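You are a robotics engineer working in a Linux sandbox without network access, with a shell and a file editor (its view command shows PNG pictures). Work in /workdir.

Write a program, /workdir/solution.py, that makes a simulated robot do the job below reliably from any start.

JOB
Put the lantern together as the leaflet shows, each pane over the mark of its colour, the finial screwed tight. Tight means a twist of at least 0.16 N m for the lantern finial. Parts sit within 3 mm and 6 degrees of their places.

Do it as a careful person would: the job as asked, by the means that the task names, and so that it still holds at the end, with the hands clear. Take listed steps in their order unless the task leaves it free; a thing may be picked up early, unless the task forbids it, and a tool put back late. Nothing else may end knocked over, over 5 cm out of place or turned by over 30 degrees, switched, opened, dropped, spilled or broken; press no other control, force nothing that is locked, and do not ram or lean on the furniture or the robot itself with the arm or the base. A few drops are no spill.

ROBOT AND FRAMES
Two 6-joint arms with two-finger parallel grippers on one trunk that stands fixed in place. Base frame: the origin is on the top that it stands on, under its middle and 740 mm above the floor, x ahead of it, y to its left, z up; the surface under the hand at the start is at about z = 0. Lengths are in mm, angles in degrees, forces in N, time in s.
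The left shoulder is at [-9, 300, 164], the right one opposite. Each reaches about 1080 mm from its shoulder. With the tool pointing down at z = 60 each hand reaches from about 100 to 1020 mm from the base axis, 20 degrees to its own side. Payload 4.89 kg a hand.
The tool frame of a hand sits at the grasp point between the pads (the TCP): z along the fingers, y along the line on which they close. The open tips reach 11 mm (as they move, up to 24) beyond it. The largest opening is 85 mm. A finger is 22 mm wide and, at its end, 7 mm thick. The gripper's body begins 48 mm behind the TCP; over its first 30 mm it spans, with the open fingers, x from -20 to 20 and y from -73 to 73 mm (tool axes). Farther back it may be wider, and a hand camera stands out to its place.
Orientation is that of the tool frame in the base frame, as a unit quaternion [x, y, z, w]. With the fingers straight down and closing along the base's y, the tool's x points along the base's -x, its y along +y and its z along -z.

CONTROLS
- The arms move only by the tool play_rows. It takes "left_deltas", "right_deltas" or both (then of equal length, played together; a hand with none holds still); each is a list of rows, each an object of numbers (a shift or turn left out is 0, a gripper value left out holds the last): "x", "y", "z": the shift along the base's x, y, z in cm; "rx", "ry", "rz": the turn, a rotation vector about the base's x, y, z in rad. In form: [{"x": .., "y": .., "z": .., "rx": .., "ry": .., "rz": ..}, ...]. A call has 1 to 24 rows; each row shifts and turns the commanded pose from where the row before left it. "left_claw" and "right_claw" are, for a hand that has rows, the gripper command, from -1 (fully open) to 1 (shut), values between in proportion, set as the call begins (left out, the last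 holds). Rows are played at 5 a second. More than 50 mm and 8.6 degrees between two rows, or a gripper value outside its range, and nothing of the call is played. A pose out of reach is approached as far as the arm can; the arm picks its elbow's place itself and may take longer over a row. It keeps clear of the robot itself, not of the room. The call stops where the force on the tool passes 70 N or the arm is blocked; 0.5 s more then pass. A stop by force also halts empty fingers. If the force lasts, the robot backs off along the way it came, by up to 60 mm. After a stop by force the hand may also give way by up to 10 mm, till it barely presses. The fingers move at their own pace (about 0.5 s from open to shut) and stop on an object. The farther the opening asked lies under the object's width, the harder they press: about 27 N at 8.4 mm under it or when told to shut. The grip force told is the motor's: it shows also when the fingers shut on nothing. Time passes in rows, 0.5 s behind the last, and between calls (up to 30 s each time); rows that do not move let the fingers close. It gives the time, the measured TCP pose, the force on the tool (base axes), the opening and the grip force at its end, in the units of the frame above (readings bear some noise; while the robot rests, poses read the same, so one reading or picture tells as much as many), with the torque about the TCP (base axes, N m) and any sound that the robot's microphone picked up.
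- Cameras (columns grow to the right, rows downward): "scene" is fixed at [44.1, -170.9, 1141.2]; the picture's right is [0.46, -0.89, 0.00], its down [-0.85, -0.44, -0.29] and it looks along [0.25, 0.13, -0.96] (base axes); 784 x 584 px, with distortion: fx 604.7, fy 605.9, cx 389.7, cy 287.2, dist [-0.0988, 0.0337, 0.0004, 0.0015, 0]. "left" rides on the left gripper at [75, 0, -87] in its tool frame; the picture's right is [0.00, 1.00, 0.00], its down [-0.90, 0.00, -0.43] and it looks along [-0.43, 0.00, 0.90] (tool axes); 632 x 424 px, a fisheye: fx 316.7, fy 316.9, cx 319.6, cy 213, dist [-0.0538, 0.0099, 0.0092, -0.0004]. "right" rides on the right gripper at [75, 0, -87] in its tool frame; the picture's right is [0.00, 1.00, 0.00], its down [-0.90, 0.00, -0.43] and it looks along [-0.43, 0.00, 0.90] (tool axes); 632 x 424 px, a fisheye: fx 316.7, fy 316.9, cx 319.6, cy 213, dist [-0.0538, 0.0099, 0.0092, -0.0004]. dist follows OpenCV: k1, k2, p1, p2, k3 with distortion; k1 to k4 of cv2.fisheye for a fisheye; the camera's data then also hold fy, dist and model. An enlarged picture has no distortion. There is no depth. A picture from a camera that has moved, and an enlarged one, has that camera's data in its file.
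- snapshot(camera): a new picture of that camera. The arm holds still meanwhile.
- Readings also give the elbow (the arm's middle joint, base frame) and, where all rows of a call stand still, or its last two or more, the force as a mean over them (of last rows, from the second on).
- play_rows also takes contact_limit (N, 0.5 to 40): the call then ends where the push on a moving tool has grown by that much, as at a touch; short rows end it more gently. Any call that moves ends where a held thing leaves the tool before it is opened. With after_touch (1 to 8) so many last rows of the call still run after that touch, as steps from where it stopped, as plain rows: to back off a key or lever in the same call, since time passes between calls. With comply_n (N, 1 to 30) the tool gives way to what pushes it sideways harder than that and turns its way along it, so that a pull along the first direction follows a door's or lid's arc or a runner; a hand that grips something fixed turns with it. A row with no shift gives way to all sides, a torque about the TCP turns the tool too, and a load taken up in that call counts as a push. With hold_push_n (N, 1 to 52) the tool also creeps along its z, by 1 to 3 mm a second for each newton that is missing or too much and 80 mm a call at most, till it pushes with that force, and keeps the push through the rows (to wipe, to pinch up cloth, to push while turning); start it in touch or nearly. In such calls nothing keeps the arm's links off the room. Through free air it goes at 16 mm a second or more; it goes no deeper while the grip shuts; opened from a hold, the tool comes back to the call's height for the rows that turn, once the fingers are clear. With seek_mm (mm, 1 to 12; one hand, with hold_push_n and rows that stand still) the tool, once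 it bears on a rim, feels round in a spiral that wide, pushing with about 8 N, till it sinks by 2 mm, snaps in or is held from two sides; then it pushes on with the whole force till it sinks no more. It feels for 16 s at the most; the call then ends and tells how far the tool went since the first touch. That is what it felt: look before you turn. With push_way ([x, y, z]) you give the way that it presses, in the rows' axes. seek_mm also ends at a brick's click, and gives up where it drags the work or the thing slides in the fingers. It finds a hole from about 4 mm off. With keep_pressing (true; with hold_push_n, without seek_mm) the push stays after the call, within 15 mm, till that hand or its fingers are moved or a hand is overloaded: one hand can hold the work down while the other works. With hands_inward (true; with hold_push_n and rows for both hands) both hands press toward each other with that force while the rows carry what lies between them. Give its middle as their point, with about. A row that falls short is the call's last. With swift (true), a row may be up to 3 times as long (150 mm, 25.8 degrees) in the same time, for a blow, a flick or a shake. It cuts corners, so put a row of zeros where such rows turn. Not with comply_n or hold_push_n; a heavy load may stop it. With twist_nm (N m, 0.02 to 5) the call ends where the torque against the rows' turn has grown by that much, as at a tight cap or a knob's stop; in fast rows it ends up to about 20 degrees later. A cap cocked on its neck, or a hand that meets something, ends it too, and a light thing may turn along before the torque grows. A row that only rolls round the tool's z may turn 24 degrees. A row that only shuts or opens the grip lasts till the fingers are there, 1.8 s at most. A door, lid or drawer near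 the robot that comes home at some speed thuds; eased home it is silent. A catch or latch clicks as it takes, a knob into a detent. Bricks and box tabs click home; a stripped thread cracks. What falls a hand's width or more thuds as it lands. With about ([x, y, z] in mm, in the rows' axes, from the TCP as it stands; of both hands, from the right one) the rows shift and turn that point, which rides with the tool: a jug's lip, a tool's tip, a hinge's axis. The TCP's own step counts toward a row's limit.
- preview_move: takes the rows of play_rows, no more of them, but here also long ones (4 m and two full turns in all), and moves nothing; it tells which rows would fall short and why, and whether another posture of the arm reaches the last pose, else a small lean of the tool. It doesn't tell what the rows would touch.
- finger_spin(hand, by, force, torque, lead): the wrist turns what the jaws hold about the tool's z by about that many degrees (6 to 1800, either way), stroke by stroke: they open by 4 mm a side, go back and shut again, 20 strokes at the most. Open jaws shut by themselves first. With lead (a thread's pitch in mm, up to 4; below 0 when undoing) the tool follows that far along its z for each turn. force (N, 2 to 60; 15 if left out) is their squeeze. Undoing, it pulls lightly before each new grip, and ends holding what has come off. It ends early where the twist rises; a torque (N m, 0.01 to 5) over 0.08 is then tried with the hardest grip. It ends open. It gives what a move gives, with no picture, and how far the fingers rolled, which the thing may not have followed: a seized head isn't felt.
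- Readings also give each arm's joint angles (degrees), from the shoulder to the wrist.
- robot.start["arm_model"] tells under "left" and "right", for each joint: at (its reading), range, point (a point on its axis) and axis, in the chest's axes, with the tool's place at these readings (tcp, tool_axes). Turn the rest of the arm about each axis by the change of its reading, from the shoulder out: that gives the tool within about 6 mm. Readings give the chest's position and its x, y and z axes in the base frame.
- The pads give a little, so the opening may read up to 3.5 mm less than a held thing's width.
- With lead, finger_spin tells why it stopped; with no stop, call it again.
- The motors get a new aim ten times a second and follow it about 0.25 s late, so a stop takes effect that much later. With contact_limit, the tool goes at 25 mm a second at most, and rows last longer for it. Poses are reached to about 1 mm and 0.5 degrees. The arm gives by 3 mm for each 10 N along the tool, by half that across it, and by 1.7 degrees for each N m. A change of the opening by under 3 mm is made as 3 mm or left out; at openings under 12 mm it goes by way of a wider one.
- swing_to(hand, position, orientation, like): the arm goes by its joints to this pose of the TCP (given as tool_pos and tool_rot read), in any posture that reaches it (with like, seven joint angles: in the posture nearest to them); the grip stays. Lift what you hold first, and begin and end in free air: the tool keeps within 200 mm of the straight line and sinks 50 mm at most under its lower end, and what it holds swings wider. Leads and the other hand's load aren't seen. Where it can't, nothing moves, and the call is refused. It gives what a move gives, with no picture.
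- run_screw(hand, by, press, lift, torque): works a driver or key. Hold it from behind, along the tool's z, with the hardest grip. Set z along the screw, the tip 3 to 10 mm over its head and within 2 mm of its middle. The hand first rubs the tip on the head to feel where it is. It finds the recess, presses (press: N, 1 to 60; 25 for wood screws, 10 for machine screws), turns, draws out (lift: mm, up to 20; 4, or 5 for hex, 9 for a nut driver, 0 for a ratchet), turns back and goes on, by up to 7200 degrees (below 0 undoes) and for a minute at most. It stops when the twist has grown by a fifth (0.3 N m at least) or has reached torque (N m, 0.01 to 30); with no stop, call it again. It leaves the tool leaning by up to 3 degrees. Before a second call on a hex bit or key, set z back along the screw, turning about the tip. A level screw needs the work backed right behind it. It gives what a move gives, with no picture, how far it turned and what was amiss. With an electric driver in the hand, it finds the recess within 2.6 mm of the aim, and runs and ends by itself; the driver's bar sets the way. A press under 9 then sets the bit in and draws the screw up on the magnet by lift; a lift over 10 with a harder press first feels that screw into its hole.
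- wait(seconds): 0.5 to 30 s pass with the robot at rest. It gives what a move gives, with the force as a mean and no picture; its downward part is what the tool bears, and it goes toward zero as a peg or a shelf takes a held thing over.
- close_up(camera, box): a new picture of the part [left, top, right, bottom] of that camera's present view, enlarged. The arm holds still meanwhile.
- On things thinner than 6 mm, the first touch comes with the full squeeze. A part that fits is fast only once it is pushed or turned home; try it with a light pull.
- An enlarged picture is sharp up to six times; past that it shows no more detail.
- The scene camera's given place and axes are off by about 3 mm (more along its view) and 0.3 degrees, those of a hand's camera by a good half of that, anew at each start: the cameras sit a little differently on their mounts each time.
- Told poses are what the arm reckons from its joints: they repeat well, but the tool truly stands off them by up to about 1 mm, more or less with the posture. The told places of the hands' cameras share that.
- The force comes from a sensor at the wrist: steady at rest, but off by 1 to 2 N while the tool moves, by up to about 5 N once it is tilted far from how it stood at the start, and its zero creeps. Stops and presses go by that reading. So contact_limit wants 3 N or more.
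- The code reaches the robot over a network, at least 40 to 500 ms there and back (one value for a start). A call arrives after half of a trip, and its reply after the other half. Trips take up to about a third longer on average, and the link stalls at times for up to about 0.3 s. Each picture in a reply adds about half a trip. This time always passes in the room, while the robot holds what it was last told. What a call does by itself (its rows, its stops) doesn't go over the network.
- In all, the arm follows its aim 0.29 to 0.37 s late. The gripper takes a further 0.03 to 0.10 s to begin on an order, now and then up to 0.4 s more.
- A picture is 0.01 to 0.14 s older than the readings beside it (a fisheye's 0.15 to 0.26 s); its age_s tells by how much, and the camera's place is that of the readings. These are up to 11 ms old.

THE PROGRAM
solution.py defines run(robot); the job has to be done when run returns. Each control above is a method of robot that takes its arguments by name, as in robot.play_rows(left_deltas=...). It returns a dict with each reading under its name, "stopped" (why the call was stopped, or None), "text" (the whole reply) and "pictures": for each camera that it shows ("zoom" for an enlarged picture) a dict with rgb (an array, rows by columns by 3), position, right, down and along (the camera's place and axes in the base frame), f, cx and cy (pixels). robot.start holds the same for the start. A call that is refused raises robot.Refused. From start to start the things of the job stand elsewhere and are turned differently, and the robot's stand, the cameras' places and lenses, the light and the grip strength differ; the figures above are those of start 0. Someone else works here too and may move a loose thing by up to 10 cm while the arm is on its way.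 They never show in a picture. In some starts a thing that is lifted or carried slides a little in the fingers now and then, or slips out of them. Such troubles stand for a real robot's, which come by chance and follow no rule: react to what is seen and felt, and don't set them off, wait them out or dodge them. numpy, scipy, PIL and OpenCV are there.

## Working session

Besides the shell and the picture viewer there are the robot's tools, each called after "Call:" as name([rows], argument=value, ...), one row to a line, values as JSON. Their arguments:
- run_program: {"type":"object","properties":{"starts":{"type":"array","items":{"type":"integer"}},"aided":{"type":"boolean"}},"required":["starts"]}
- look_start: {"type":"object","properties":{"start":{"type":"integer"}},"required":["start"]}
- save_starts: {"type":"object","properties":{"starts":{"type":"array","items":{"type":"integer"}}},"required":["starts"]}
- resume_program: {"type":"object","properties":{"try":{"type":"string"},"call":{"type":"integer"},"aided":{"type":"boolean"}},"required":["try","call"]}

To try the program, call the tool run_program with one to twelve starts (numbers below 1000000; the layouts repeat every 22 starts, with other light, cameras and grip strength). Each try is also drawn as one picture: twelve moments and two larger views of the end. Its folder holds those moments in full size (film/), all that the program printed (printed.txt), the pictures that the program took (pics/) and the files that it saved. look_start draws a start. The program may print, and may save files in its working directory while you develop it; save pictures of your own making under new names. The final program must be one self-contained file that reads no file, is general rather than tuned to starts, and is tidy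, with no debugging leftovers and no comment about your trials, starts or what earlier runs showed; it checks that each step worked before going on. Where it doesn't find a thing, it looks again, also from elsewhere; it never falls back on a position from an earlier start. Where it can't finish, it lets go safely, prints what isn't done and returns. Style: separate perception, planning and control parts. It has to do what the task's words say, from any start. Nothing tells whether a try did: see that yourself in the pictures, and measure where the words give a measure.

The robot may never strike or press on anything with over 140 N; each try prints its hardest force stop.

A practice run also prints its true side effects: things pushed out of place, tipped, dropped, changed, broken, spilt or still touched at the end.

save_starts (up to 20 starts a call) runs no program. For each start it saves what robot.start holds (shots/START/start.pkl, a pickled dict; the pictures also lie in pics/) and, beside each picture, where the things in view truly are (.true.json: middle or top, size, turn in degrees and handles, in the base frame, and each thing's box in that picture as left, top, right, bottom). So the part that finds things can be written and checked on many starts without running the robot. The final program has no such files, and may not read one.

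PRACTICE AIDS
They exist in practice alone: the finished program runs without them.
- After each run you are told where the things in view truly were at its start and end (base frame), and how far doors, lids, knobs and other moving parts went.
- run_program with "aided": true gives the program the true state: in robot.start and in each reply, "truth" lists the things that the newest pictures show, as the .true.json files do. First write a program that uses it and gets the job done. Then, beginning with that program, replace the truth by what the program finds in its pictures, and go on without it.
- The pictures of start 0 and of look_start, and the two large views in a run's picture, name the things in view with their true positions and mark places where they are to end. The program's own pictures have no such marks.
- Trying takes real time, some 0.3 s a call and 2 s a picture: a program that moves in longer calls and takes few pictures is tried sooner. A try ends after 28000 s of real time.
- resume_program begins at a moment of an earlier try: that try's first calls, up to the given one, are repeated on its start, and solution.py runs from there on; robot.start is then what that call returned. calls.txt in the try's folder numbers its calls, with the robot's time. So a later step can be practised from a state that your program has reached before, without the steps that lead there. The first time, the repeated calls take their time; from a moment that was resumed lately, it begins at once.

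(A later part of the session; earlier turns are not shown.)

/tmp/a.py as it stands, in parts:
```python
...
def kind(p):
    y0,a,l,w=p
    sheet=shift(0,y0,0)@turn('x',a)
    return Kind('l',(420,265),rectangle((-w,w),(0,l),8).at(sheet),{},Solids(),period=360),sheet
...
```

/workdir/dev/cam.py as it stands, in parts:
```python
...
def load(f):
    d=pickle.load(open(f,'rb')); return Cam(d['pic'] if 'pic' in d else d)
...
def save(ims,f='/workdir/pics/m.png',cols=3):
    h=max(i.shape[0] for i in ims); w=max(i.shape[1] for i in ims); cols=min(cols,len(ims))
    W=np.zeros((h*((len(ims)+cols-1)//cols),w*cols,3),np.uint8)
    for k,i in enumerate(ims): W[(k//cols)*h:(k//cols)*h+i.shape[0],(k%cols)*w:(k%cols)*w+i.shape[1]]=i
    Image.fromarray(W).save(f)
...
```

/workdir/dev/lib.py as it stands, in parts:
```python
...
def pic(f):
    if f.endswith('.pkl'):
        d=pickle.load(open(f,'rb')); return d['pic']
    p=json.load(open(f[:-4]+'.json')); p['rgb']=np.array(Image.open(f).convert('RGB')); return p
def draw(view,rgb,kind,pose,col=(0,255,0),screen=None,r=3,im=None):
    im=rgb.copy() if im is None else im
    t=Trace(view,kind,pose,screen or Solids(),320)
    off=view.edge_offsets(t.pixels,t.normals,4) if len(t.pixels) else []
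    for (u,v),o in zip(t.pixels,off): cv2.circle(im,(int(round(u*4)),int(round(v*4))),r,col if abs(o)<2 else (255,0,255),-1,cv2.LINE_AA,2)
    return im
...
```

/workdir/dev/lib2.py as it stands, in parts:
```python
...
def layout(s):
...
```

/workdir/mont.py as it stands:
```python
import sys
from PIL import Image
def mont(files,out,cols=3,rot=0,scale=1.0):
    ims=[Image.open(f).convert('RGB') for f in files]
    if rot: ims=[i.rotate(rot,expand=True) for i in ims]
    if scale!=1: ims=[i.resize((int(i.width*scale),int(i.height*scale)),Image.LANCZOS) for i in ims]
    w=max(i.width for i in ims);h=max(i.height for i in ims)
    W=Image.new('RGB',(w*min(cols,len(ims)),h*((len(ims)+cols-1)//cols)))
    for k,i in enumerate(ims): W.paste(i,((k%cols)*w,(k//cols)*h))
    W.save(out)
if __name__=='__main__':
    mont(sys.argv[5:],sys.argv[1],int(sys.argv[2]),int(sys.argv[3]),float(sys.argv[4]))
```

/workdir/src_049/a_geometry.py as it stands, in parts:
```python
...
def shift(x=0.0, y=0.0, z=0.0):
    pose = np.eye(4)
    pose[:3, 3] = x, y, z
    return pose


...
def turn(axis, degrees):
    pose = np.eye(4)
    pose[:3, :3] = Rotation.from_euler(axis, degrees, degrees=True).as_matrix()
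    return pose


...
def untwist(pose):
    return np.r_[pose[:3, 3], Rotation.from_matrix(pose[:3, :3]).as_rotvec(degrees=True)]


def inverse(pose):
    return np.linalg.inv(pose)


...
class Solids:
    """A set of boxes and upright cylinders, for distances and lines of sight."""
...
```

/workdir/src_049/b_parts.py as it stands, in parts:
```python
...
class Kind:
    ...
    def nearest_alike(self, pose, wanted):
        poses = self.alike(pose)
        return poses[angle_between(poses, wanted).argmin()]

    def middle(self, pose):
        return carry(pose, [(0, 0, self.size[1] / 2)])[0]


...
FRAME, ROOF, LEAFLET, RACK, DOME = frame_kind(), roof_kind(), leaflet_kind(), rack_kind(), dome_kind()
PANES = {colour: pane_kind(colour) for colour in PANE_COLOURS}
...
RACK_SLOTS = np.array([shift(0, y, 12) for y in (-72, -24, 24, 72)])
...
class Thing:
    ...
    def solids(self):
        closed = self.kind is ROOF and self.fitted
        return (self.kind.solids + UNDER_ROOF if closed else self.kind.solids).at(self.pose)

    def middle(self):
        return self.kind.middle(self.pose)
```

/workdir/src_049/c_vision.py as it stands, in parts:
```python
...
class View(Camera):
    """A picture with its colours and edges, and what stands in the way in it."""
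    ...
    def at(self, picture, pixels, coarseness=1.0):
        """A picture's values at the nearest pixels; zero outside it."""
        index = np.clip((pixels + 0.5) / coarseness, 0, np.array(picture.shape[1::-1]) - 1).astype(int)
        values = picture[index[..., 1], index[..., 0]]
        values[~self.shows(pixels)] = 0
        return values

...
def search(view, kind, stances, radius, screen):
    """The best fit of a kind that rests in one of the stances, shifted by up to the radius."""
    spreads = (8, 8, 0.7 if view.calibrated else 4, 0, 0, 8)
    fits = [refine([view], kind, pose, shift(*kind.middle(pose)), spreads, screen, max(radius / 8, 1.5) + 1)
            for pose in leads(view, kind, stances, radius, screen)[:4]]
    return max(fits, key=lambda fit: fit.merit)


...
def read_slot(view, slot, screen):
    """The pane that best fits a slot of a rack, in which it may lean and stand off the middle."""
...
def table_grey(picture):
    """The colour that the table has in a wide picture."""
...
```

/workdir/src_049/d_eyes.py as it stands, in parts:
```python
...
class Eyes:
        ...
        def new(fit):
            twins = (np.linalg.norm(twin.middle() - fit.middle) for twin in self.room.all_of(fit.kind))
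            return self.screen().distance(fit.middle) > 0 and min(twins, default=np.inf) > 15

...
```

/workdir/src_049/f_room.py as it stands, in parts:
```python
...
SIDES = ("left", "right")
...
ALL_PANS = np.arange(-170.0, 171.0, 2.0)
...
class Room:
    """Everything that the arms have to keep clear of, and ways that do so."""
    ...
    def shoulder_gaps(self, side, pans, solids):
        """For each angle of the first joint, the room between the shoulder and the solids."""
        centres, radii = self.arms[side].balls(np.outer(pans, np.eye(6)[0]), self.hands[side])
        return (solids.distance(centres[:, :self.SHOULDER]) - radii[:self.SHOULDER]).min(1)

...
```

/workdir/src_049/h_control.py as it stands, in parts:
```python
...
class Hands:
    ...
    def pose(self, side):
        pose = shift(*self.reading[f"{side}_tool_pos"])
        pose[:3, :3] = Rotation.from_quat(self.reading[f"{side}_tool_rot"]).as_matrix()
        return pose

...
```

```bash
cd /workdir
ls runs/049_start1037 runs/049_start1037/film; ls runs/049_start1037/pics | wc -l; grep -n "" runs/049_start1037/calls.txt | sed -n '200,275p' | cut -c1-60 | paste - - - ; ls runs/049_start1037/pics | grep png | sort -n | tail -130 | head -70 | tr '\n' ' '
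```

```text
runs/049_start1037:
calls.txt
film
film.png
pics
printed.txt
solution.py

runs/049_start1037/film:
00_0s.png
01_48s.png
02_97s.png
03_154s.png
04_224s.png
05_337s.png
06_474s.png
07_666s.png
08_918s.png
09_1077s.png
10_1266s.png
11_1476s.png
362
200:200 565.4 s play_rows	201:201 565.5 s close_up	202:202 568.2 s play_rows
203:203 573.1 s play_rows	204:204 578.0 s play_rows	205:205 579.7 s play_rows
206:206 582.5 s play_rows	207:207 587.8 s play_rows	208:208 587.9 s close_up
209:209 589.3 s play_rows	210:210 590.6 s play_rows	211:211 595.3 s play_rows
212:212 600.0 s play_rows	213:213 604.7 s play_rows	214:214 609.4 s play_rows
215:215 614.1 s play_rows	216:216 618.2 s play_rows	217:217 619.7 s play_rows
218:218 622.4 s play_rows	219:219 622.5 s close_up	220:220 627.1 s play_rows
221:221 627.2 s close_up	222:222 630.4 s play_rows	223:223 630.5 s close_up
224:224 637.2 s play_rows	225:225 641.7 s play_rows	226:226 641.8 s close_up
227:227 646.9 s play_rows	228:228 650.0 s play_rows	229:229 650.0 s close_up
230:230 656.0 s play_rows	231:231 656.0 s close_up	232:232 659.2 s play_rows
233:233 659.3 s close_up	234:234 665.9 s play_rows	235:235 670.4 s play_rows
236:236 670.4 s close_up	237:237 675.5 s play_rows	238:238 678.6 s play_rows
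239:239 678.7 s close_up	240:240 684.5 s play_rows	241:241 684.6 s close_up
242:242 687.8 s play_rows	243:243 687.9 s close_up	244:244 694.5 s play_rows
245:245 699.0 s play_rows	246:246 699.1 s close_up	247:247 704.2 s play_rows
248:248 707.3 s play_rows	249:249 707.4 s close_up	250:250 713.5 s play_rows
251:251 713.6 s close_up	252:252 716.9 s play_rows	253:253 716.9 s close_up
254:254 723.5 s play_rows	255:255 728.0 s play_rows	256:256 728.1 s close_up
257:257 733.1 s play_rows	258:258 736.2 s play_rows	259:259 736.3 s close_up
260:260 742.7 s play_rows	261:261 742.7 s close_up	262:262 745.9 s play_rows
263:263 746.0 s close_up	264:264 752.6 s play_rows	265:265 757.2 s play_rows
266:266 757.2 s close_up	267:267 762.8 s play_rows	268:268 765.9 s play_rows
269:269 765.9 s close_up	270:270 771.8 s play_rows	271:271 771.9 s close_up
272:272 775.0 s play_rows	273:273 775.1 s close_up	274:274 781.8 s play_rows
275:275 786.3 s play_rows		
173_zoom.png 182_zoom.png 195_zoom.png 200_zoom.png 208_zoom.png 220_zoom.png 222_zoom.png 231_zoom.png 234_zoom.png 237_zoom.png 240_zoom.png 247_zoom.png 259_zoom.png 262_zoom.png 264_zoom.png 267_zoom.png 270_zoom.png 272_zoom.png 274_zoom.png 278_zoom.png 281_zoom.png 283_zoom.png 285_zoom.png 288_zoom.png 292_zoom.png 294_zoom.png 296_zoom.png 299_zoom.png 302_zoom.png 305_zoom.png 307_zoom.png 310_zoom.png 313_zoom.png 315_zoom.png 317_zoom.png 321_zoom.png 324_zoom.png 326_zoom.png 328_zoom.png 331_zoom.png 335_zoom.png 337_zoom.png 339_zoom.png 342_zoom.png 345_zoom.png 347_zoom.png 349_zoom.png 353_zoom.png 356_zoom.png 358_zoom.png 360_zoom.png 363_zoom.png 366_zoom.png 369_zoom.png 371_zoom.png 374_zoom.png 377_zoom.png 379_zoom.png 381_zoom.png 384_zoom.png 388_zoom.png 390_zoom.png 392_zoom.png 395_zoom.png 398_zoom.png 400_zoom.png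 402_zoom.png 406_zoom.png 409_zoom.png 411_zoom.png 
```

View /workdir/runs/049_start1037/film.png

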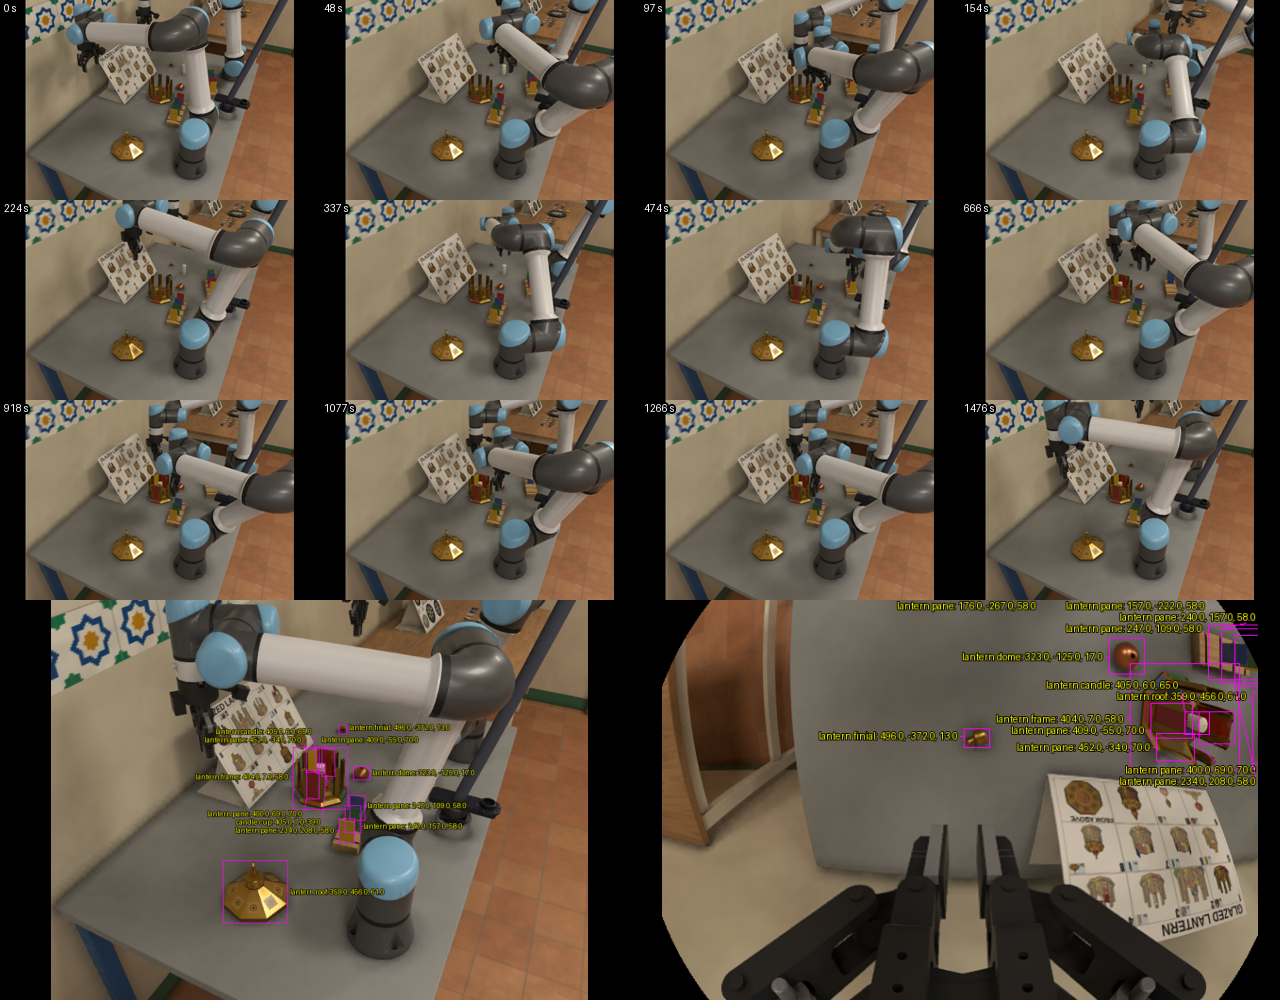

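View /workdir/runs/049_start1035/film.png

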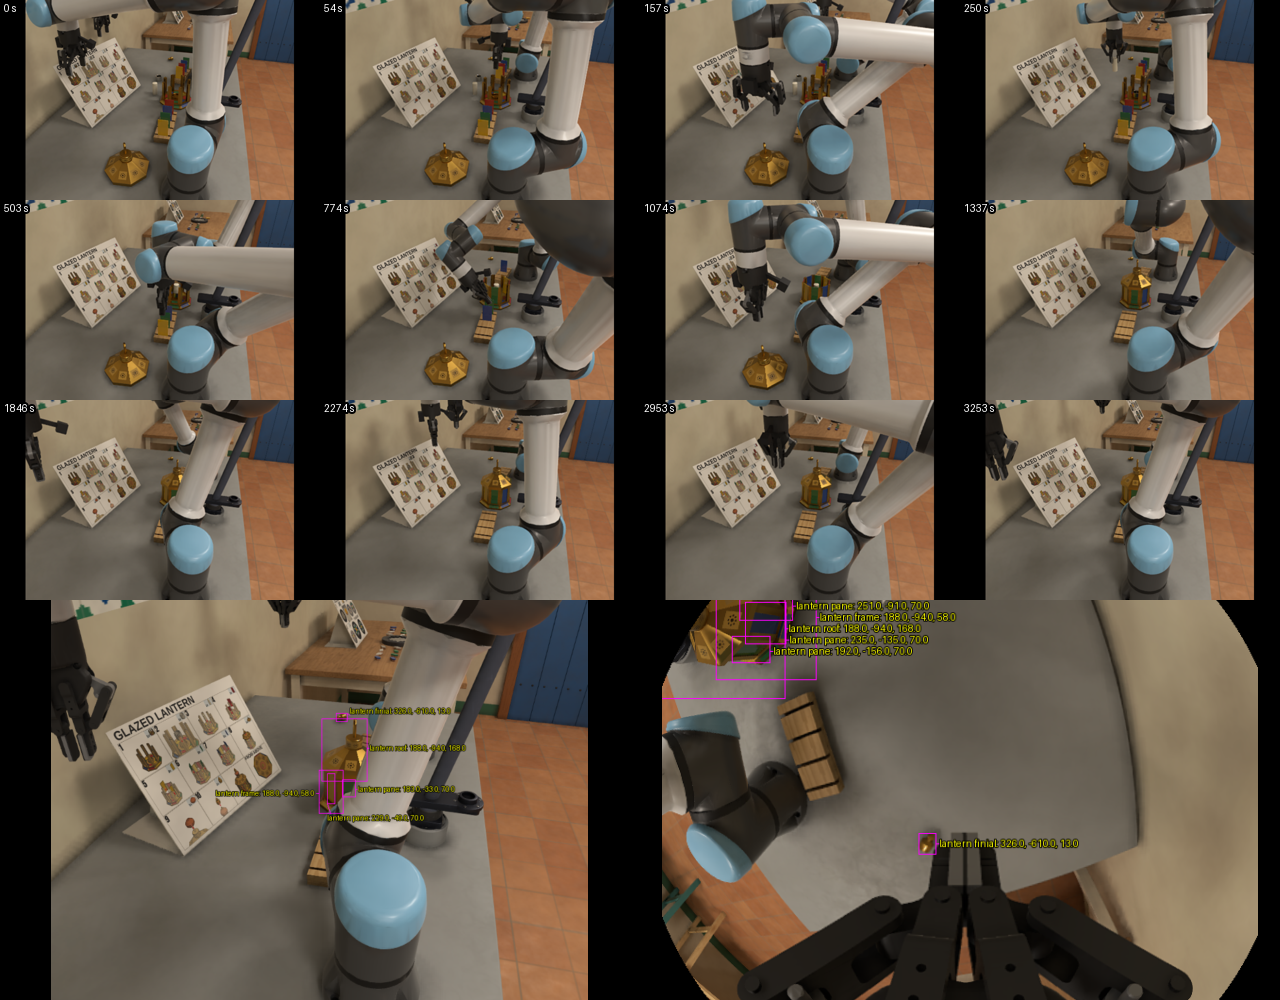

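```bash
cd /workdir; P=runs/049_start1037/pics; python3 dev/mont.py dev/o.png 4 0 0.6 $P/247_zoom.png $P/259_zoom.png $P/262_zoom.png $P/264_zoom.png $P/267_zoom.png $P/270_zoom.png $P/272_zoom.png $P/274_zoom.png $P/278_zoom.png $P/281_zoom.png $P/283_zoom.png $P/285_zoom.png; sed -n '/^def read_slot/,/^def /p' src/c_vision.py; sed -n '/^class Fit/,/^def read_slot/p' src/c_vision.py
```

```text
def read_slot(view, slot, screen):
    """The pane that best fits a slot of a rack, in which it may lean and stand off the middle."""
    any_pane, pivot, spreads = PANES["red"], slot @ shift(z=SLOT_DEPTH / 2), (5, 0.7, 0.5, 4, 0.5, 1)
    fits = [refine([view], any_pane, pivot @ turn("x", tilt) @ shift(along, 0, -SLOT_DEPTH / 2), pivot, spreads, screen)
            for along in (0, -8, 8) for tilt in (0, -3.5, 3.5, -7, 7)]
    fit = max(fits, key=lambda fit: fit.support)
    paints = {kind: painted(view, kind, fit.pose[None], screen)[0] for kind in PANES.values()}
    kind = max(paints, key=paints.get)
    return replace(fit, kind=kind, paint=paints[kind])


def calibration(fits, screen):
class Fit:
    view: View
    kind: Kind
    pose: np.ndarray
    support: float    # the share of the edges in sight that the picture bears out
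    paint: float    # how well the colours agree
    share: float    # the share of the edges that is in sight
    merit: float

    @property
    def middle(self):
        return self.kind.middle(self.pose)

    @property
    def good(self):
        return self.support > 0.5 and self.paint > 0.4 and self.share > 0.25


def painted(view, kind, poses, screen):
    """How well the colours agree, for poses that lie close together."""
    agreement = []
    for colour, points in kind.paint.items():
        placed = carry(poses, points)
        middle = placed[len(poses) // 2]
        showing = view.open_to(middle, screen) & (middle[:, 2] > middle[:, 2].max() - kind.tint)
        agreement.append(view.at(view.colour(colour), view.project(placed[:, showing])))
    agreement = np.hstack(agreement)
    return agreement.sum(1) / max(agreement.shape[1], 3)


def refine(views, kind, pose, axes, spreads, screen, reach=3.0):
    """Fits a pose that is right to about reach (mm); it may shift along and turn about the axes by the spreads."""
    def moved(numbers):
        return axes @ twist(numbers) @ local

    def misses(numbers):
        pose = moved(numbers)
        return np.concatenate([trace.misses(pose) for trace in traces])

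    local, numbers = inverse(axes) @ pose, np.zeros(6)
    scale = views[0].scale(pose[:3, 3])
    close = max(1.2, kind.blur * scale)
    for pixels in np.geomspace(max(reach * scale, 3 * close), 2.5 * close, 4):
        traces = [Trace(view, kind, moved(numbers), screen, 320).snap(pixels) for view in views]
        numbers = settle(misses, numbers, spreads, pixels / 2.5)
    pose = moved(numbers)
    screen = screen + kind.core.at(pose) if kind is FRAME else screen
    marks = [(trace.weights[np.abs(trace.misses(pose)) < close].sum(), painted(trace.view, kind, pose[None], screen)[0],
              trace.share, trace.length) for trace in traces]
    support, paint, share, length = np.average(marks, axis=0, weights=[trace.share + 1e-6 for trace in traces])
    return Fit(views[0], kind, pose, support, paint, share, (support - 0.4) * length * (0.2 + paint))


def leads(view, kind, stances, radius, screen):
    """Each stance, shifted by up to the radius to where it matches the view best; the most promising first."""
    step = max(radius / 12, 1.0)
    grid = np.arange(-12, 13) * step
    shifts = shifts_by(spread(grid, grid, [0]))
    coarseness = max(1.0, step * view.scale(stances[0][:3, 3]) / 1.3)
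    grain = view.grain(coarseness)
    best = []
    for stance in stances:
        trace = Trace(view, kind, stance, screen, 90)
        across, down = trace.normals.T
        poses = shifts @ stance
        found = view.at(grain, view.project(carry(poses, trace.points)), coarseness)
        matches = found[..., 0] * (across ** 2 - down ** 2) + found[..., 1] * 2 * across * down
        scores = (matches.sum(1) / max(len(down), 40) + 0.1) * (painted(view, kind, poses, screen) + 0.2)
        best.append((scores.max(), poses[scores.argmax()]))
    return [pose for _, pose in sorted(best, key=lambda lead: -lead[0])]


def search(view, kind, stances, radius, screen):
    """The best fit of a kind that rests in one of the stances, shifted by up to the radius."""
    spreads = (8, 8, 0.7 if view.calibrated else 4, 0, 0, 8)
    fits = [refine([view], kind, pose, shift(*kind.middle(pose)), spreads, screen, max(radius / 8, 1.5) + 1)
            for pose in leads(view, kind, stances, radius, screen)[:4]]
    return max(fits, key=lambda fit: fit.merit)


def search_fallen(views, kind, point, radius, screen):
    """The best fit of a part that the first view shows near a point, resting in any way on the table or on a rack."""
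    def best(used, poses):
        fits = [refine(used, kind, pose, shift(*kind.middle(pose)), (8, 8, 2, 8, 8, 8), screen, 4) for pose in poses]
        return sorted(fits, key=lambda fit: -fit.merit)[:12]

    sight = (point - views[0].eye) / (point - views[0].eye)[2]
    guesses = []
    for floor, tumble in itertools.product({0.0, min(screen.top(point, radius), RACK.size[1])}, kind.tumbles):
        resting = shift(z=floor) @ kind.resting(*tumble)
        x, y, _ = point + (kind.middle(resting) - point)[2] * sight
        poses = np.array(leads(views[0], kind, shift(x, y) @ kind.stances([resting]), radius, screen))
        guesses += [pose for k, pose in enumerate(poses) if (angle_between(poses[:k], pose) > 25).all()][:4]
    fits = best(views[:1], guesses)
    for _ in range(2):
        fits = best(views, [fit.pose for fit in fits])
    return fits[0]
def read_slot(view, slot, screen):
python3.13: can't open file '/workdir/dev/mont.py': [Errno 2] No such file or directory
```

View /workdir/dev/o.png

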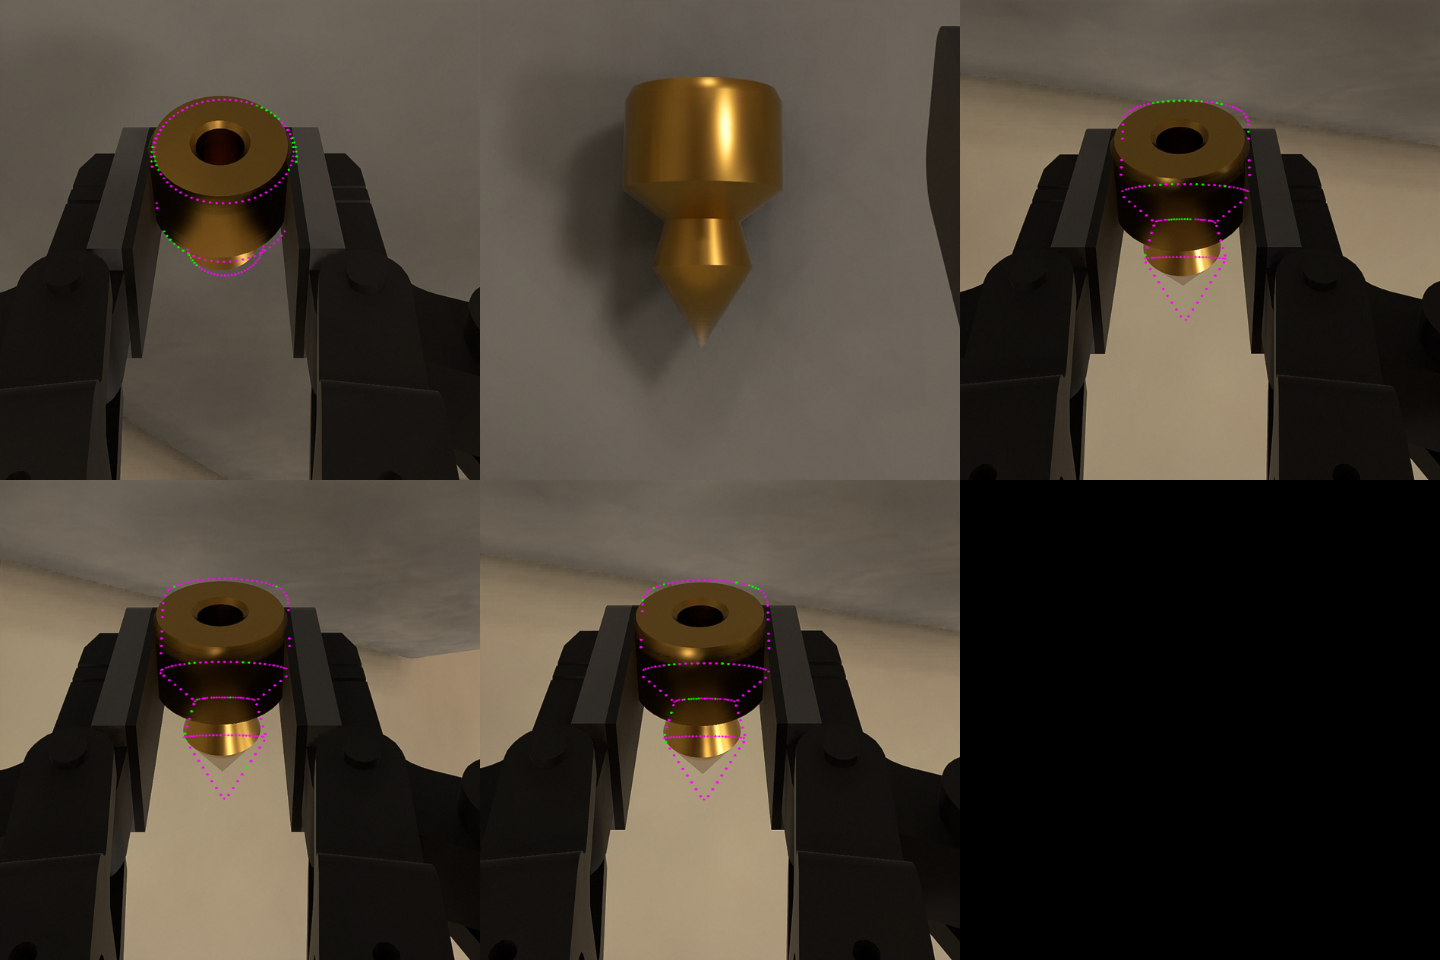

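```bash
cd /workdir; ls *.py; cat > dev/m2.py <<'E'
import sys
from PIL import Image, ImageDraw
cols,size=int(sys.argv[1]),int(sys.argv[2]); fs=sys.argv[3:]
W=Image.new('RGB',(cols*size,-(-len(fs)//cols)*size))
for k,f in enumerate(fs):
    im=Image.open(f).convert('RGB'); im.thumbnail((size,size)); ImageDraw.Draw(im).text((4,4),f.split('/')[-1],fill=(255,255,0)); W.paste(im,(k%cols*size,k//cols*size))
W.save('/workdir/dev/o.png')
E
P=runs/049_start1037/pics; python3 dev/m2.py 4 370 $P/{237,240,247,259,262,264,267,270,272,274,278,281}_zoom.png
```

```text
mont.py
solution.py
truth.py
```

View /workdir/dev/o.png

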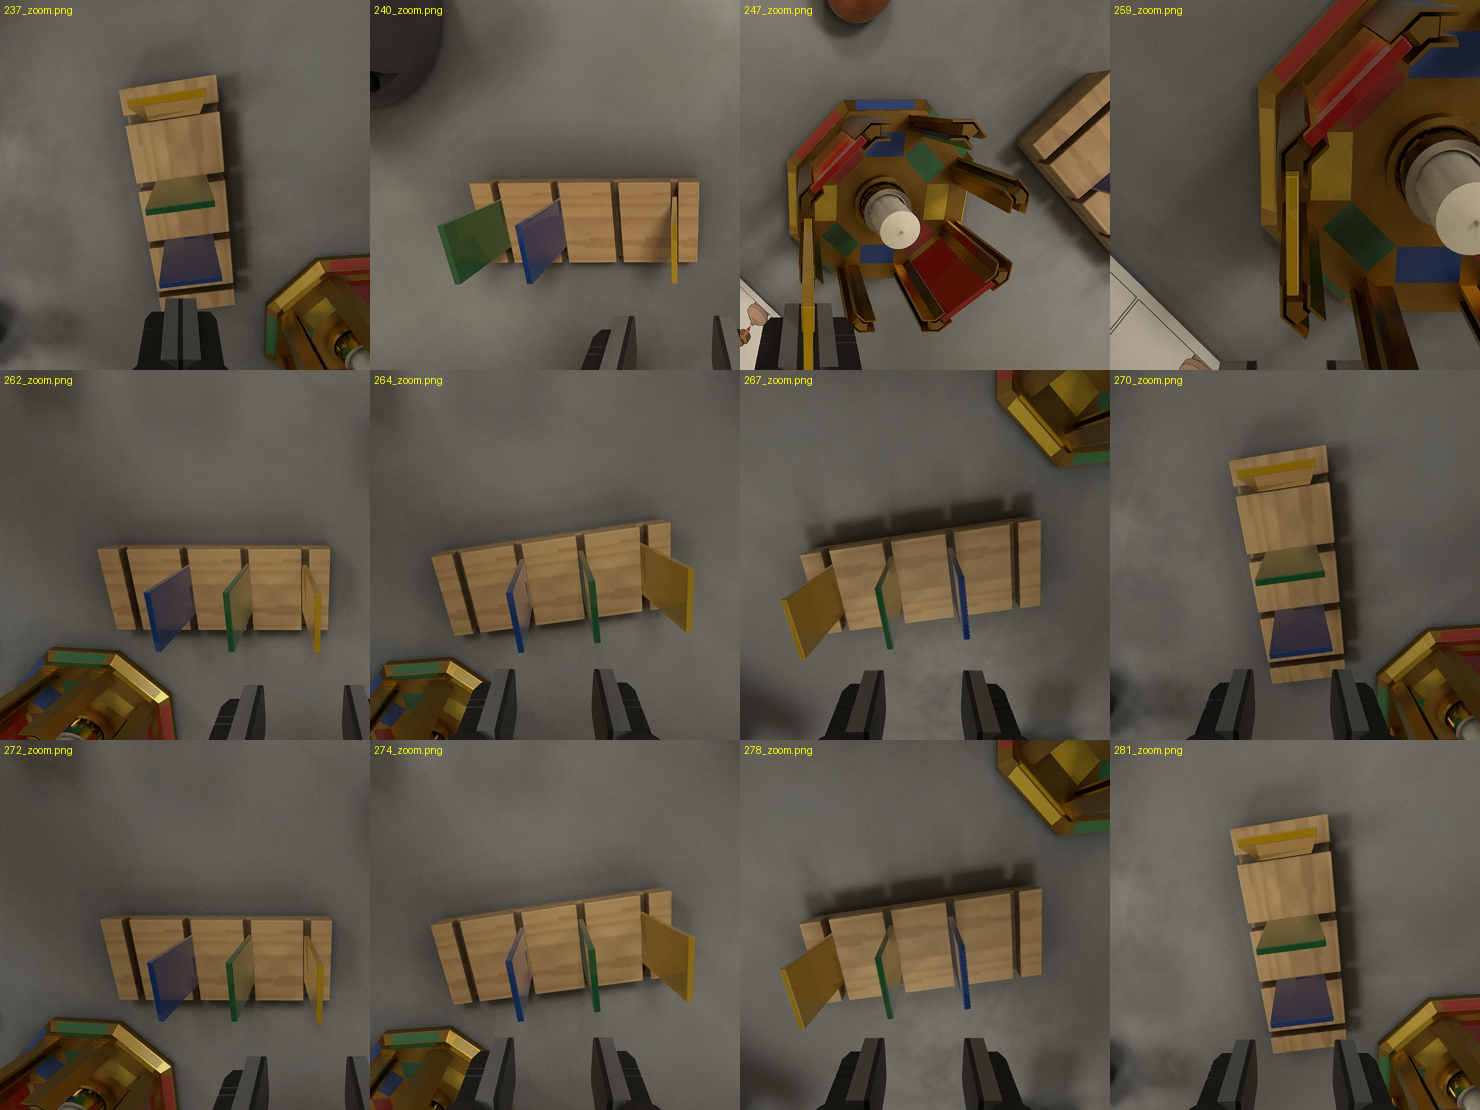

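```bash
cd /workdir; sed -n '/^class View/,/^class Trace/p' src/c_vision.py; sed -n '/^class Trace/,/^@dataclass/p' src/c_vision.py; cat > dev/t44.py <<'E'
exec(open('/workdir/dev/lib.py').read())
P='/workdir/runs/049_start1037/pics/'
wide=sorted(glob.glob(P+'*_left.png'),key=lambda f:int(f.split('/')[-1].split('_')[0]))
grey=table_grey(pic(wide[1]))
rack=shift(243.3,133,0)@turn('z',8)
ims=[]
for n in (262,272,264,267,270):
    p=pic(P+f'{n}_zoom.png'); v=View('left',p,None,grey,np.array([[0,0,2000,1.]])); v.rgb=p['rgb']
    f=search(v,RACK,rack[None],12,Solids()); f.pose=RACK.nearest_alike(f.pose,rack)
    slots=f.pose@RACK_SLOTS; im=v.rgb.copy()
    print(n,'rack',f.pose[:3,3].round(1),round(f.support,2))
    for k,slot in enumerate(slots):
        scr=RACK.solids.at(f.pose)
        for j in (1,2,3):
            if j!=k: scr=scr+PANES['red'].solids.at(slots[j])
        g=read_slot(v,slot,scr)
        print('   ',k,g.kind.name,untwist(inverse(slot)@g.pose).round(1),f's{g.support:.2f} p{g.paint:.2f} v{g.share:.2f}')
        if k==3: im=draw(v,v.rgb,g.kind,g.pose,screen=scr,im=im,r=2)
    ims.append(im)
Image.fromarray(np.hstack([ims[0][250:560,420:632],ims[1][250:560,420:632]])).resize((1272,930)).save('/workdir/dev/o.png')
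E
python3 dev/t44.py
```

```text
class View(Camera):
    """A picture with its colours and edges, and what stands in the way in it."""

    HUES = {"red": (-25, 19, 0.45), "yellow": (38, 60, 0.56), "green": (65, 180, 0.25), "blue": (-155, -90, 0.2),
            "brass": (31, 52, 0.55), "copper": (10, 28, 0.45), "wood": (22, 44, 0.28)}

    def __init__(self, side, picture, correction, grey, balls):
        super().__init__(picture)
        self.side, self.calibrated = side, correction is not None
        self.pose = self.pose @ correction if self.calibrated else self.pose
        self.balls = balls[np.linalg.norm(balls[:, :3] - self.eye, axis=1) > balls[:, 3] + 5]
        balanced = picture["rgb"].astype(np.float32) * (0.4 / grey).astype(np.float32)
        self.hsv = cv2.cvtColor(cv2.GaussianBlur(balanced, (0, 0), 0.8), cv2.COLOR_RGB2HSV)
        self.lab = cv2.cvtColor(np.clip(balanced, 0, 1), cv2.COLOR_RGB2Lab) * np.float32([1.0, 1.5, 1.5])
        self.slopes, self.noise = self._slopes(cv2.GaussianBlur(self.lab, (0, 0), 1.2))
        self.colours = {}

    @staticmethod
    def _slopes(picture):
        slopes = [cv2.Sobel(picture, cv2.CV_32F, dx, 1 - dx, scale=0.125) for dx in (1, 0)]
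        return slopes, max(2.5 * np.percentile(np.sqrt((slopes[0] ** 2 + slopes[1] ** 2).sum(-1)), 25), 0.3)

    def colour(self, name):
        """For each pixel, how well it has that colour, from 0 to 1."""
        if name not in self.colours:
            self.colours[name] = self._colour(name)
        return self.colours[name]

    def _colour(self, name):
        hue, saturation, value = np.moveaxis(self.hsv, -1, 0)
        if name == "paper":
            return band(value, 0.58, 9, 0.1) * band(saturation, -1, 0.095, 0.04)
        if name == "wax":
            return band(value, 0.3, 9, 0.2) * band(saturation, -1, 0.36, 0.1)
        if name == "grey":
            return band(saturation * value, -1, 0.13, 0.08)
        if name in ("lighter", "darker"):
            contrast = self.lab[..., 0] - cv2.medianBlur(self.lab[..., 0].astype(np.uint8), 41)
            return np.clip((contrast if name == "lighter" else -contrast) / 12 - 0.15, 0, 1)
        if name == "pale":
            return self.colour("lighter") * self.colour("wax") * band(value, 0.5, 9, 0.1)
        if name == "glint":
            return (self.colour("lighter") + self.colour("darker")) * self.colour("grey")
        if name == "table":
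            return band(saturation, -1, 0.11, 0.05) * band(value, 0.2, 0.66, 0.08) * (1 - self.colour("glint"))
        if name == "marks":
            return np.minimum(3 * sum(self.colour(mark) for mark in ("red", "green", "blue")), 1) + self.colour("brass")
        low, high, least = self.HUES[name]
        middle, half = (low + high) / 2, (high - low) / 2
        return band(wrap(hue - middle), -half, half, 6) * band(saturation, least, 2, 0.12)

    def grain(self, coarseness):
        """The directions of the edges, as doubled angles, in a picture that many times smaller."""
        small = cv2.resize(self.lab, None, fx=1 / coarseness, fy=1 / coarseness, interpolation=cv2.INTER_AREA)
        (across, down), noise = self._slopes(cv2.GaussianBlur(small, (0, 0), 0.7))
        power = (across ** 2 + down ** 2).sum(-1) + max(2 * noise, 1.5) ** 2
        return np.stack([(across ** 2 - down ** 2).sum(-1), 2 * (across * down).sum(-1)], -1) / power[..., None]

    def at(self, picture, pixels, coarseness=1.0):
        """A picture's values at the nearest pixels; zero outside it."""
        index = np.clip((pixels + 0.5) / coarseness, 0, np.array(picture.shape[1::-1]) - 1).astype(int)
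        values = picture[index[..., 1], index[..., 0]]
        values[~self.shows(pixels)] = 0
        return values

    def open_to(self, points, solids):
        """Which points are in the picture with nothing in front of them."""
        way = points - self.eye
        centres = self.balls[:, :3] - self.eye
        lengths = (way ** 2).sum(-1, keepdims=True)
        along = way @ centres.T
        share = np.clip(along / lengths, 0, 1)
        behind_ball = (centres ** 2).sum(-1) - 2 * share * along + share ** 2 * lengths < self.balls[:, 3] ** 2
        return self.shows(self.project(points)) & ~behind_ball.any(1) & ~solids.hide(points - 1.5 * unit(way), self.eye)

    def edge_offsets(self, pixels, normals, reach):
        """How far along each normal the nearest clear edge lies, in pixels; NaN where there is none."""
        steps = np.linspace(-reach, reach, int(2 * reach) | 1)
        places = (pixels[:, None] + steps[:, None] * normals[:, None]).astype(np.float32)
        across, down = (cv2.remap(slope, places, None, cv2.INTER_LINEAR) for slope in self.slopes)
        x, y = normals.T[:, :, None, None]
        strength = np.linalg.norm(across * x + down * y, axis=-1)
        middle, before, after = strength[:, 1:-1], strength[:, :-2], strength[:, 2:]
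        peaks = (middle > before) & (middle >= after) & (middle > self.noise)
        peaks &= middle > 1.5 * np.linalg.norm(down * x - across * y, axis=-1)[:, 1:-1]
        merit = peaks * middle / (middle + 4 * self.noise) * np.exp(-(steps[1:-1] / reach) ** 2)
        best = np.arange(len(pixels)), merit.argmax(1)
        between = (after - before)[best] / np.maximum(2 * (2 * middle - before - after)[best], 1e-6)
        return np.where(peaks[best], steps[1:-1][best[1]] + between * (steps[1] - steps[0]), np.nan)


# ============================================================================ perception: fitting the parts' shapes

class Trace:
class Trace:
    """The edges of a kind that show in a view at a pose, as points evenly spread over the picture."""

    def __init__(self, view, kind, pose, screen, count):
        edges = kind.edges.at(pose).facing(view.eye)
        ways = view.project(edges.points + edges.vectors / 2) - view.project(edges.points - edges.vectors / 2)
        lengths = np.linalg.norm(ways, axis=1)
        chosen = np.searchsorted(lengths.cumsum(), (np.arange(count) + 0.5) / count * lengths.sum())
        chosen = chosen[chosen < len(lengths)]
        chosen = chosen[view.open_to(edges.points[chosen], screen + kind.core.at(pose))]
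        self.view, self.share = view, len(chosen) / count
        self.length = self.share * lengths.sum() / view.scale(pose[:3, 3])
        self.points = carry(inverse(pose), edges.points[chosen])
        self.pixels = view.project(edges.points[chosen])
        self.normals = unit(ways[chosen]) @ np.array([[0.0, 1.0], [-1.0, 0.0]])

    def snap(self, reach):
        """Moves the points onto the picture's edges within reach (pixels), and drops those that find none."""
        offsets = self.view.edge_offsets(self.pixels, self.normals, reach) if len(self.points) else np.zeros(0)
        found = np.isfinite(offsets)
        self.weights = self._weights()[found]
        self.pixels = (self.pixels + offsets[:, None] * self.normals)[found]
        self.points, self.normals = self.points[found], self.normals[found]
        return self

    def _weights(self):
        """Shares of the points that give the same weight to each of eight sectors round their middle."""
        if len(self.pixels) < 8:
            return np.zeros(len(self.pixels))
        across, along = np.linalg.svd(self.pixels - self.pixels.mean(0), full_matrices=False)[0].T
        sectors = np.round(np.arctan2(across, along) / np.pi * 4).astype(int) % 8
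        weights = 1 / (np.bincount(sectors) + 3)[sectors]
        return weights / weights.sum()

    def misses(self, pose):
        return ((self.view.project(carry(pose, self.points)) - self.pixels) * self.normals).sum(-1)


def settle(misses, start, spreads, tolerance):
    """The numbers, each within about its spread of zero, that make most of the misses small."""
    free = np.flatnonzero(spreads)
    numbers = np.array(start, float)
    for _ in range(4):
        now = misses(numbers)
        slopes = np.stack([(misses(numbers + 0.01 * np.eye(len(numbers))[k]) - now) / 0.01 for k in free], -1)
        weights = 0.15 / (1 + (now / tolerance) ** 2) ** 2 / tolerance ** 2
        prior = np.asarray(spreads, float)[free] ** -2
        numbers[free] -= np.linalg.solve(slopes.T * weights @ slopes + np.diag(prior),
                                         slopes.T @ (weights * now) + prior * numbers[free])
    return numbers


@dataclass
262 rack [241.2 131.9  -0.6] 0.8
    0 yellow pane [10.2 -1.   0.1 -6.8  0.  -0. ] s0.09 p0.15 v0.78
    1 blue pane [-0.  -0.1  0.  -0.1  0.1 -0.1] s0.75 p0.88 v0.78
    2 green pane [ 0.4  0.1 -0.1 -0.  -0.  -0.4] s0.92 p0.72 v0.78
    3 yellow pane [ 1.2 -0.8  0.  -5.7 -0.   0.1] s0.89 p0.94 v0.78
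272 rack [241.5 131.9  -0.6] 0.78
    0 green pane [ 8.9 -0.5  0.  -3.7 -0.   0. ] s0.10 p0.22 v0.79
    1 blue pane [ 0.  -0.1 -0.  -0.1  0.1 -0.1] s0.76 p0.82 v0.79
    2 green pane [ 0.4  0.1 -0.1 -0.   0.1 -0.3] s0.88 p0.69 v0.78
    3 yellow pane [ 1.2 -0.7  0.  -5.7  0.   0.1] s0.90 p0.94 v0.77
264 rack [241.3 132.1  -0.7] 0.84
    0 red pane [-7.1 -1.   0.1 -7.7  0.   0.1] s0.22 p0.00 v0.78
    1 blue pane [ 0.3  0.  -0.1 -0.1 -0.  -0.4] s0.91 p0.87 v0.77
    2 green pane [ 0.2  0.2 -0.1 -0.   0.1  0.1] s0.85 p0.94 v0.77
    3 yellow pane [ 1.  -0.6  0.1 -5.8  0.1 -0.1] s0.96 p0.87 v0.79
267 rack [243.4 133.5  -0.8] 0.82
    0 red pane [ 9.8 -0.5  0.  -3.5  0.  -0. ] s0.29 p0.00 v0.78
    1 blue pane [ 0.3  0.  -0.1  0.  -0.1 -0.1] s0.82 p0.98 v0.77
    2 green pane [ 0.2 -0.1 -0.1 -0.1 -0.  -0.4] s0.90 p0.75 v0.78
    3 yellow pane [ 1.4 -0.6  0.1 -5.8 -0.1 -0.3] s0.85 p0.90 v0.79
270 rack [242.  133.6  -0.4] 0.81
    0 red pane [ 5.3 -0.3  0.  -2.   0.   0. ] s0.27 p0.00 v0.82
    1 blue pane [ 0.1 -0.  -0.1  0.1  0.1  0. ] s0.95 p1.00 v0.82
    2 green pane [ 0.2 -0.1 -0.1 -0.1  0.   0. ] s0.97 p0.67 v0.83
    3 yellow pane [ 1.  -0.5 -0.2 -5.5  0.  -0.2] s0.97 p1.00 v0.83
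```

View /workdir/dev/o.png

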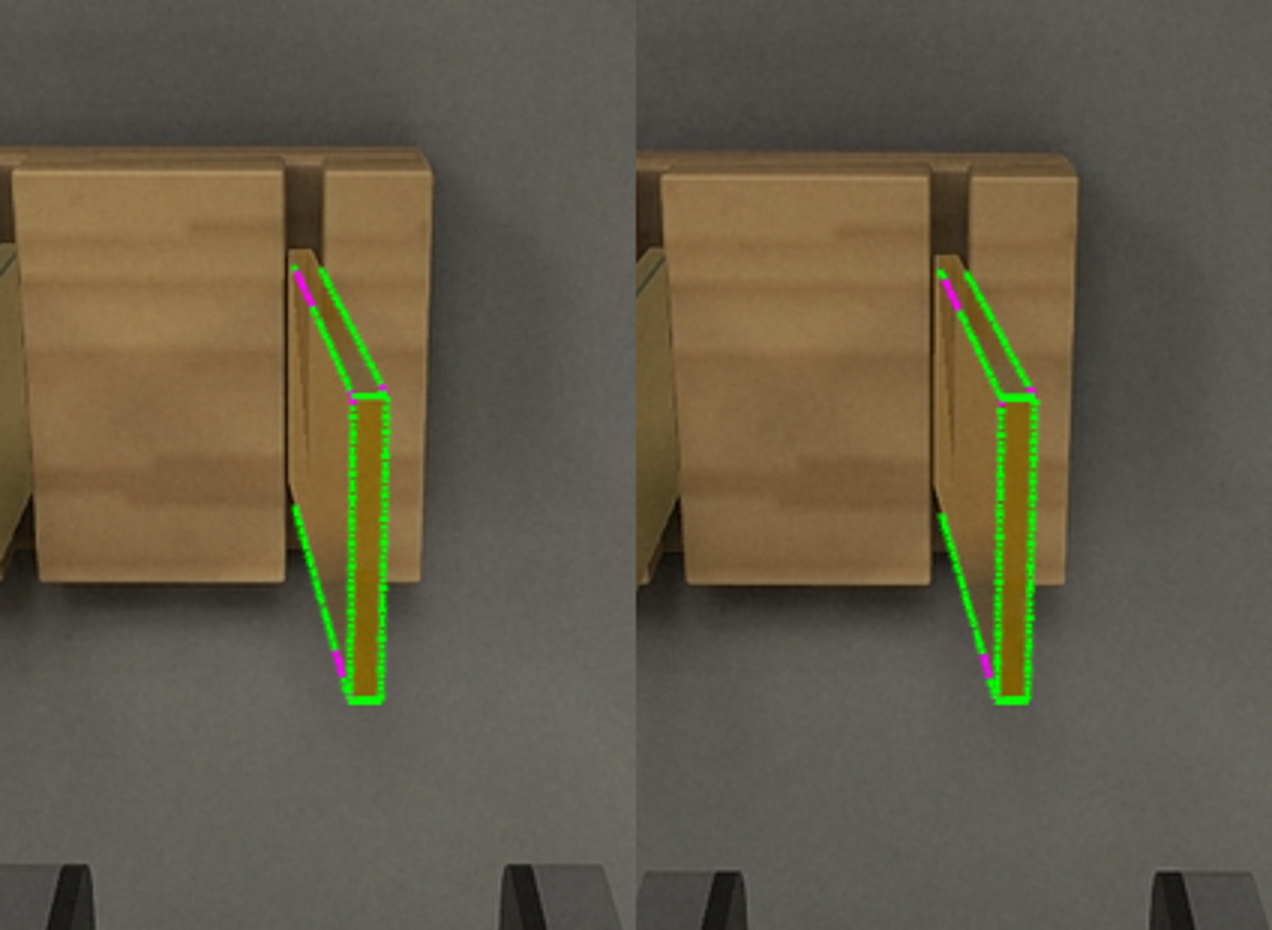

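```bash
cd /workdir; cat > dev/t45.py <<'E'
exec(open('/workdir/dev/lib2.py').read())
P='/workdir/runs/049_start1037/pics/'
wide=sorted(glob.glob(P+'*_left.png'),key=lambda f:int(f.split('/')[-1].split('_')[0]))
grey=table_grey(pic(wide[1]))
rack=shift(243.3,133,0)@turn('z',8)
for n in (262,264,270):
    p=pic(P+f'{n}_zoom.png'); v=View('left',p,None,grey,np.array([[0,0,2000,1.]])); v.rgb=p['rgb']
    f=search(v,RACK,rack[None],12,Solids()); f.pose=RACK.nearest_alike(f.pose,rack)
    for dz in (-1.5,0,1.5):
        row=[]; t=time.time()
        for dy in np.arange(-1.2,1.3,0.3):
            pose=f.pose@shift(0,dy,dz); slots=pose@RACK_SLOTS
            scr=RACK.solids.at(pose)+PANES['red'].solids.at(slots[1])+PANES['red'].solids.at(slots[2])
            g=read_slot(v,slots[3],scr); row.append(f'{g.support:.2f}')
        print(n,dz,' '.join(row),f'{(time.time()-t)/9:.2f}s')
if len(sys.argv)>1:
    R=Room(pickle.load(open('/workdir/shots/0/start.pkl','rb')))
    for s in range(22):
        out=[]
        for t in layout(s):
            for side in SIDES:
                g=R.shoulder_gaps(side,ALL_PANS,t.solids())
                if g.min()<8: out.append(f'{t.kind.name.split()[-1]}{t.middle()[:2].round()} {side[0]} gap{g.min():.1f}@{ALL_PANS[g.argmin()]:.0f}')
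        print(s,'; '.join(out))
E
python3 dev/t45.py x; tail -3 runs/049_start1037/calls.txt; python3 - <<'E'
import json,glob
fs=sorted(glob.glob('/workdir/runs/049_start1037/pics/*.json'),key=lambda f:int(f.split('/')[-1].split('_')[0]))
print(fs[-1],json.load(open(fs[-1])).keys())
E
```

```text
262 -1.5 0.91 0.92 0.88 0.87 0.88 0.37 0.41 0.40 0.93 0.13s
262 0 0.86 0.88 0.87 0.87 0.89 0.35 0.35 0.93 0.93 0.13s
262 1.5 0.86 0.88 0.88 0.88 0.88 0.36 0.39 0.84 0.82 0.14s
264 -1.5 0.88 0.89 0.92 0.93 0.95 0.47 0.47 0.47 0.44 0.13s
264 0 0.95 0.94 0.95 0.95 0.96 0.96 0.45 0.42 0.96 0.14s
264 1.5 0.95 0.93 0.93 0.93 0.41 0.43 0.92 0.92 0.93 0.13s
270 -1.5 0.93 0.94 0.99 0.99 0.99 0.99 0.47 0.48 0.47 0.14s
270 0 0.87 0.90 0.96 0.97 0.97 0.48 0.47 0.45 0.45 0.14s
270 1.5 0.84 0.86 0.88 0.95 0.95 0.46 0.48 0.48 0.47 0.16s
0 pane[ 238. -290.] r gap5.0@-52; roof[186. 239.] l gap7.1@-34; pane[ 248. -337.] r gap-6.0@-66; pane[ 258. -384.] r gap-8.8@-80
1 pane[ 202. -342.] r gap-23.9@-58; roof[272. 370.] l gap4.8@-76; pane[ 208. -295.] r gap-9.9@-46; pane[ 196. -390.] r gap-25.0@-76; pane[ 189. -437.] r gap-25.0@-98
2 pane[ 270. -415.] r gap-3.1@-88; pane[ 272. -367.] r gap3.1@-74; pane[ 268. -463.] r gap-1.5@-102
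3 pane[ 157. -222.] r gap7.3@-22; pane[ 175. -266.] r gap-12.9@-34
4 
5 pane[205. 276.] l gap-5.2@-42; pane[213. 323.] l gap-18.9@-56; pane[222. 370.] l gap-23.0@-72
6 
7 pane[187. 360.] l gap-25.0@-64; pane[174. 313.] l gap-24.9@-44; pane[200. 406.] l gap-25.0@-84; pane[213. 452.] l gap-24.8@-104
8 
9 pane[ 274. -395.] r gap0.7@-82
10 frame[218. 208.] l gap-10.4@-38; pane[275. 401.] l gap0.9@-86; pane[275. 449.] l gap1.7@-98
11 pane[146. 263.] l gap-14.0@-22; pane[ 245. -299.] r gap6.8@-54
12 roof[270. 374.] l gap2.2@-78; pane[ 250. -314.] r gap2.2@-62
13 
14 pane[ 190. -303.] r gap-17.8@-42
15 pane[ 221. -293.] r gap-4.5@-48; roof[252. 408.] l gap-16.6@-86; pane[ 224. -341.] r gap-18.4@-62; pane[ 226. -389.] r gap-23.2@-80
16 roof[213. 363.] l gap-36.1@-70
17 
18 
19 
20 pane[256. 328.] l gap3.9@-62; pane[245. 375.] l gap-14.1@-74; pane[233. 421.] l gap-22.0@-90
21 roof[230. 420.] l gap-32.3@-90
511 1467.5 s close_up
512 1472.6 s play_rows
513 1476.1 s play_rows
/workdir/runs/049_start1037/pics/567_zoom.json dict_keys(['position', 'right', 'down', 'along', 'f', 'cx', 'cy', 'age_s'])
```

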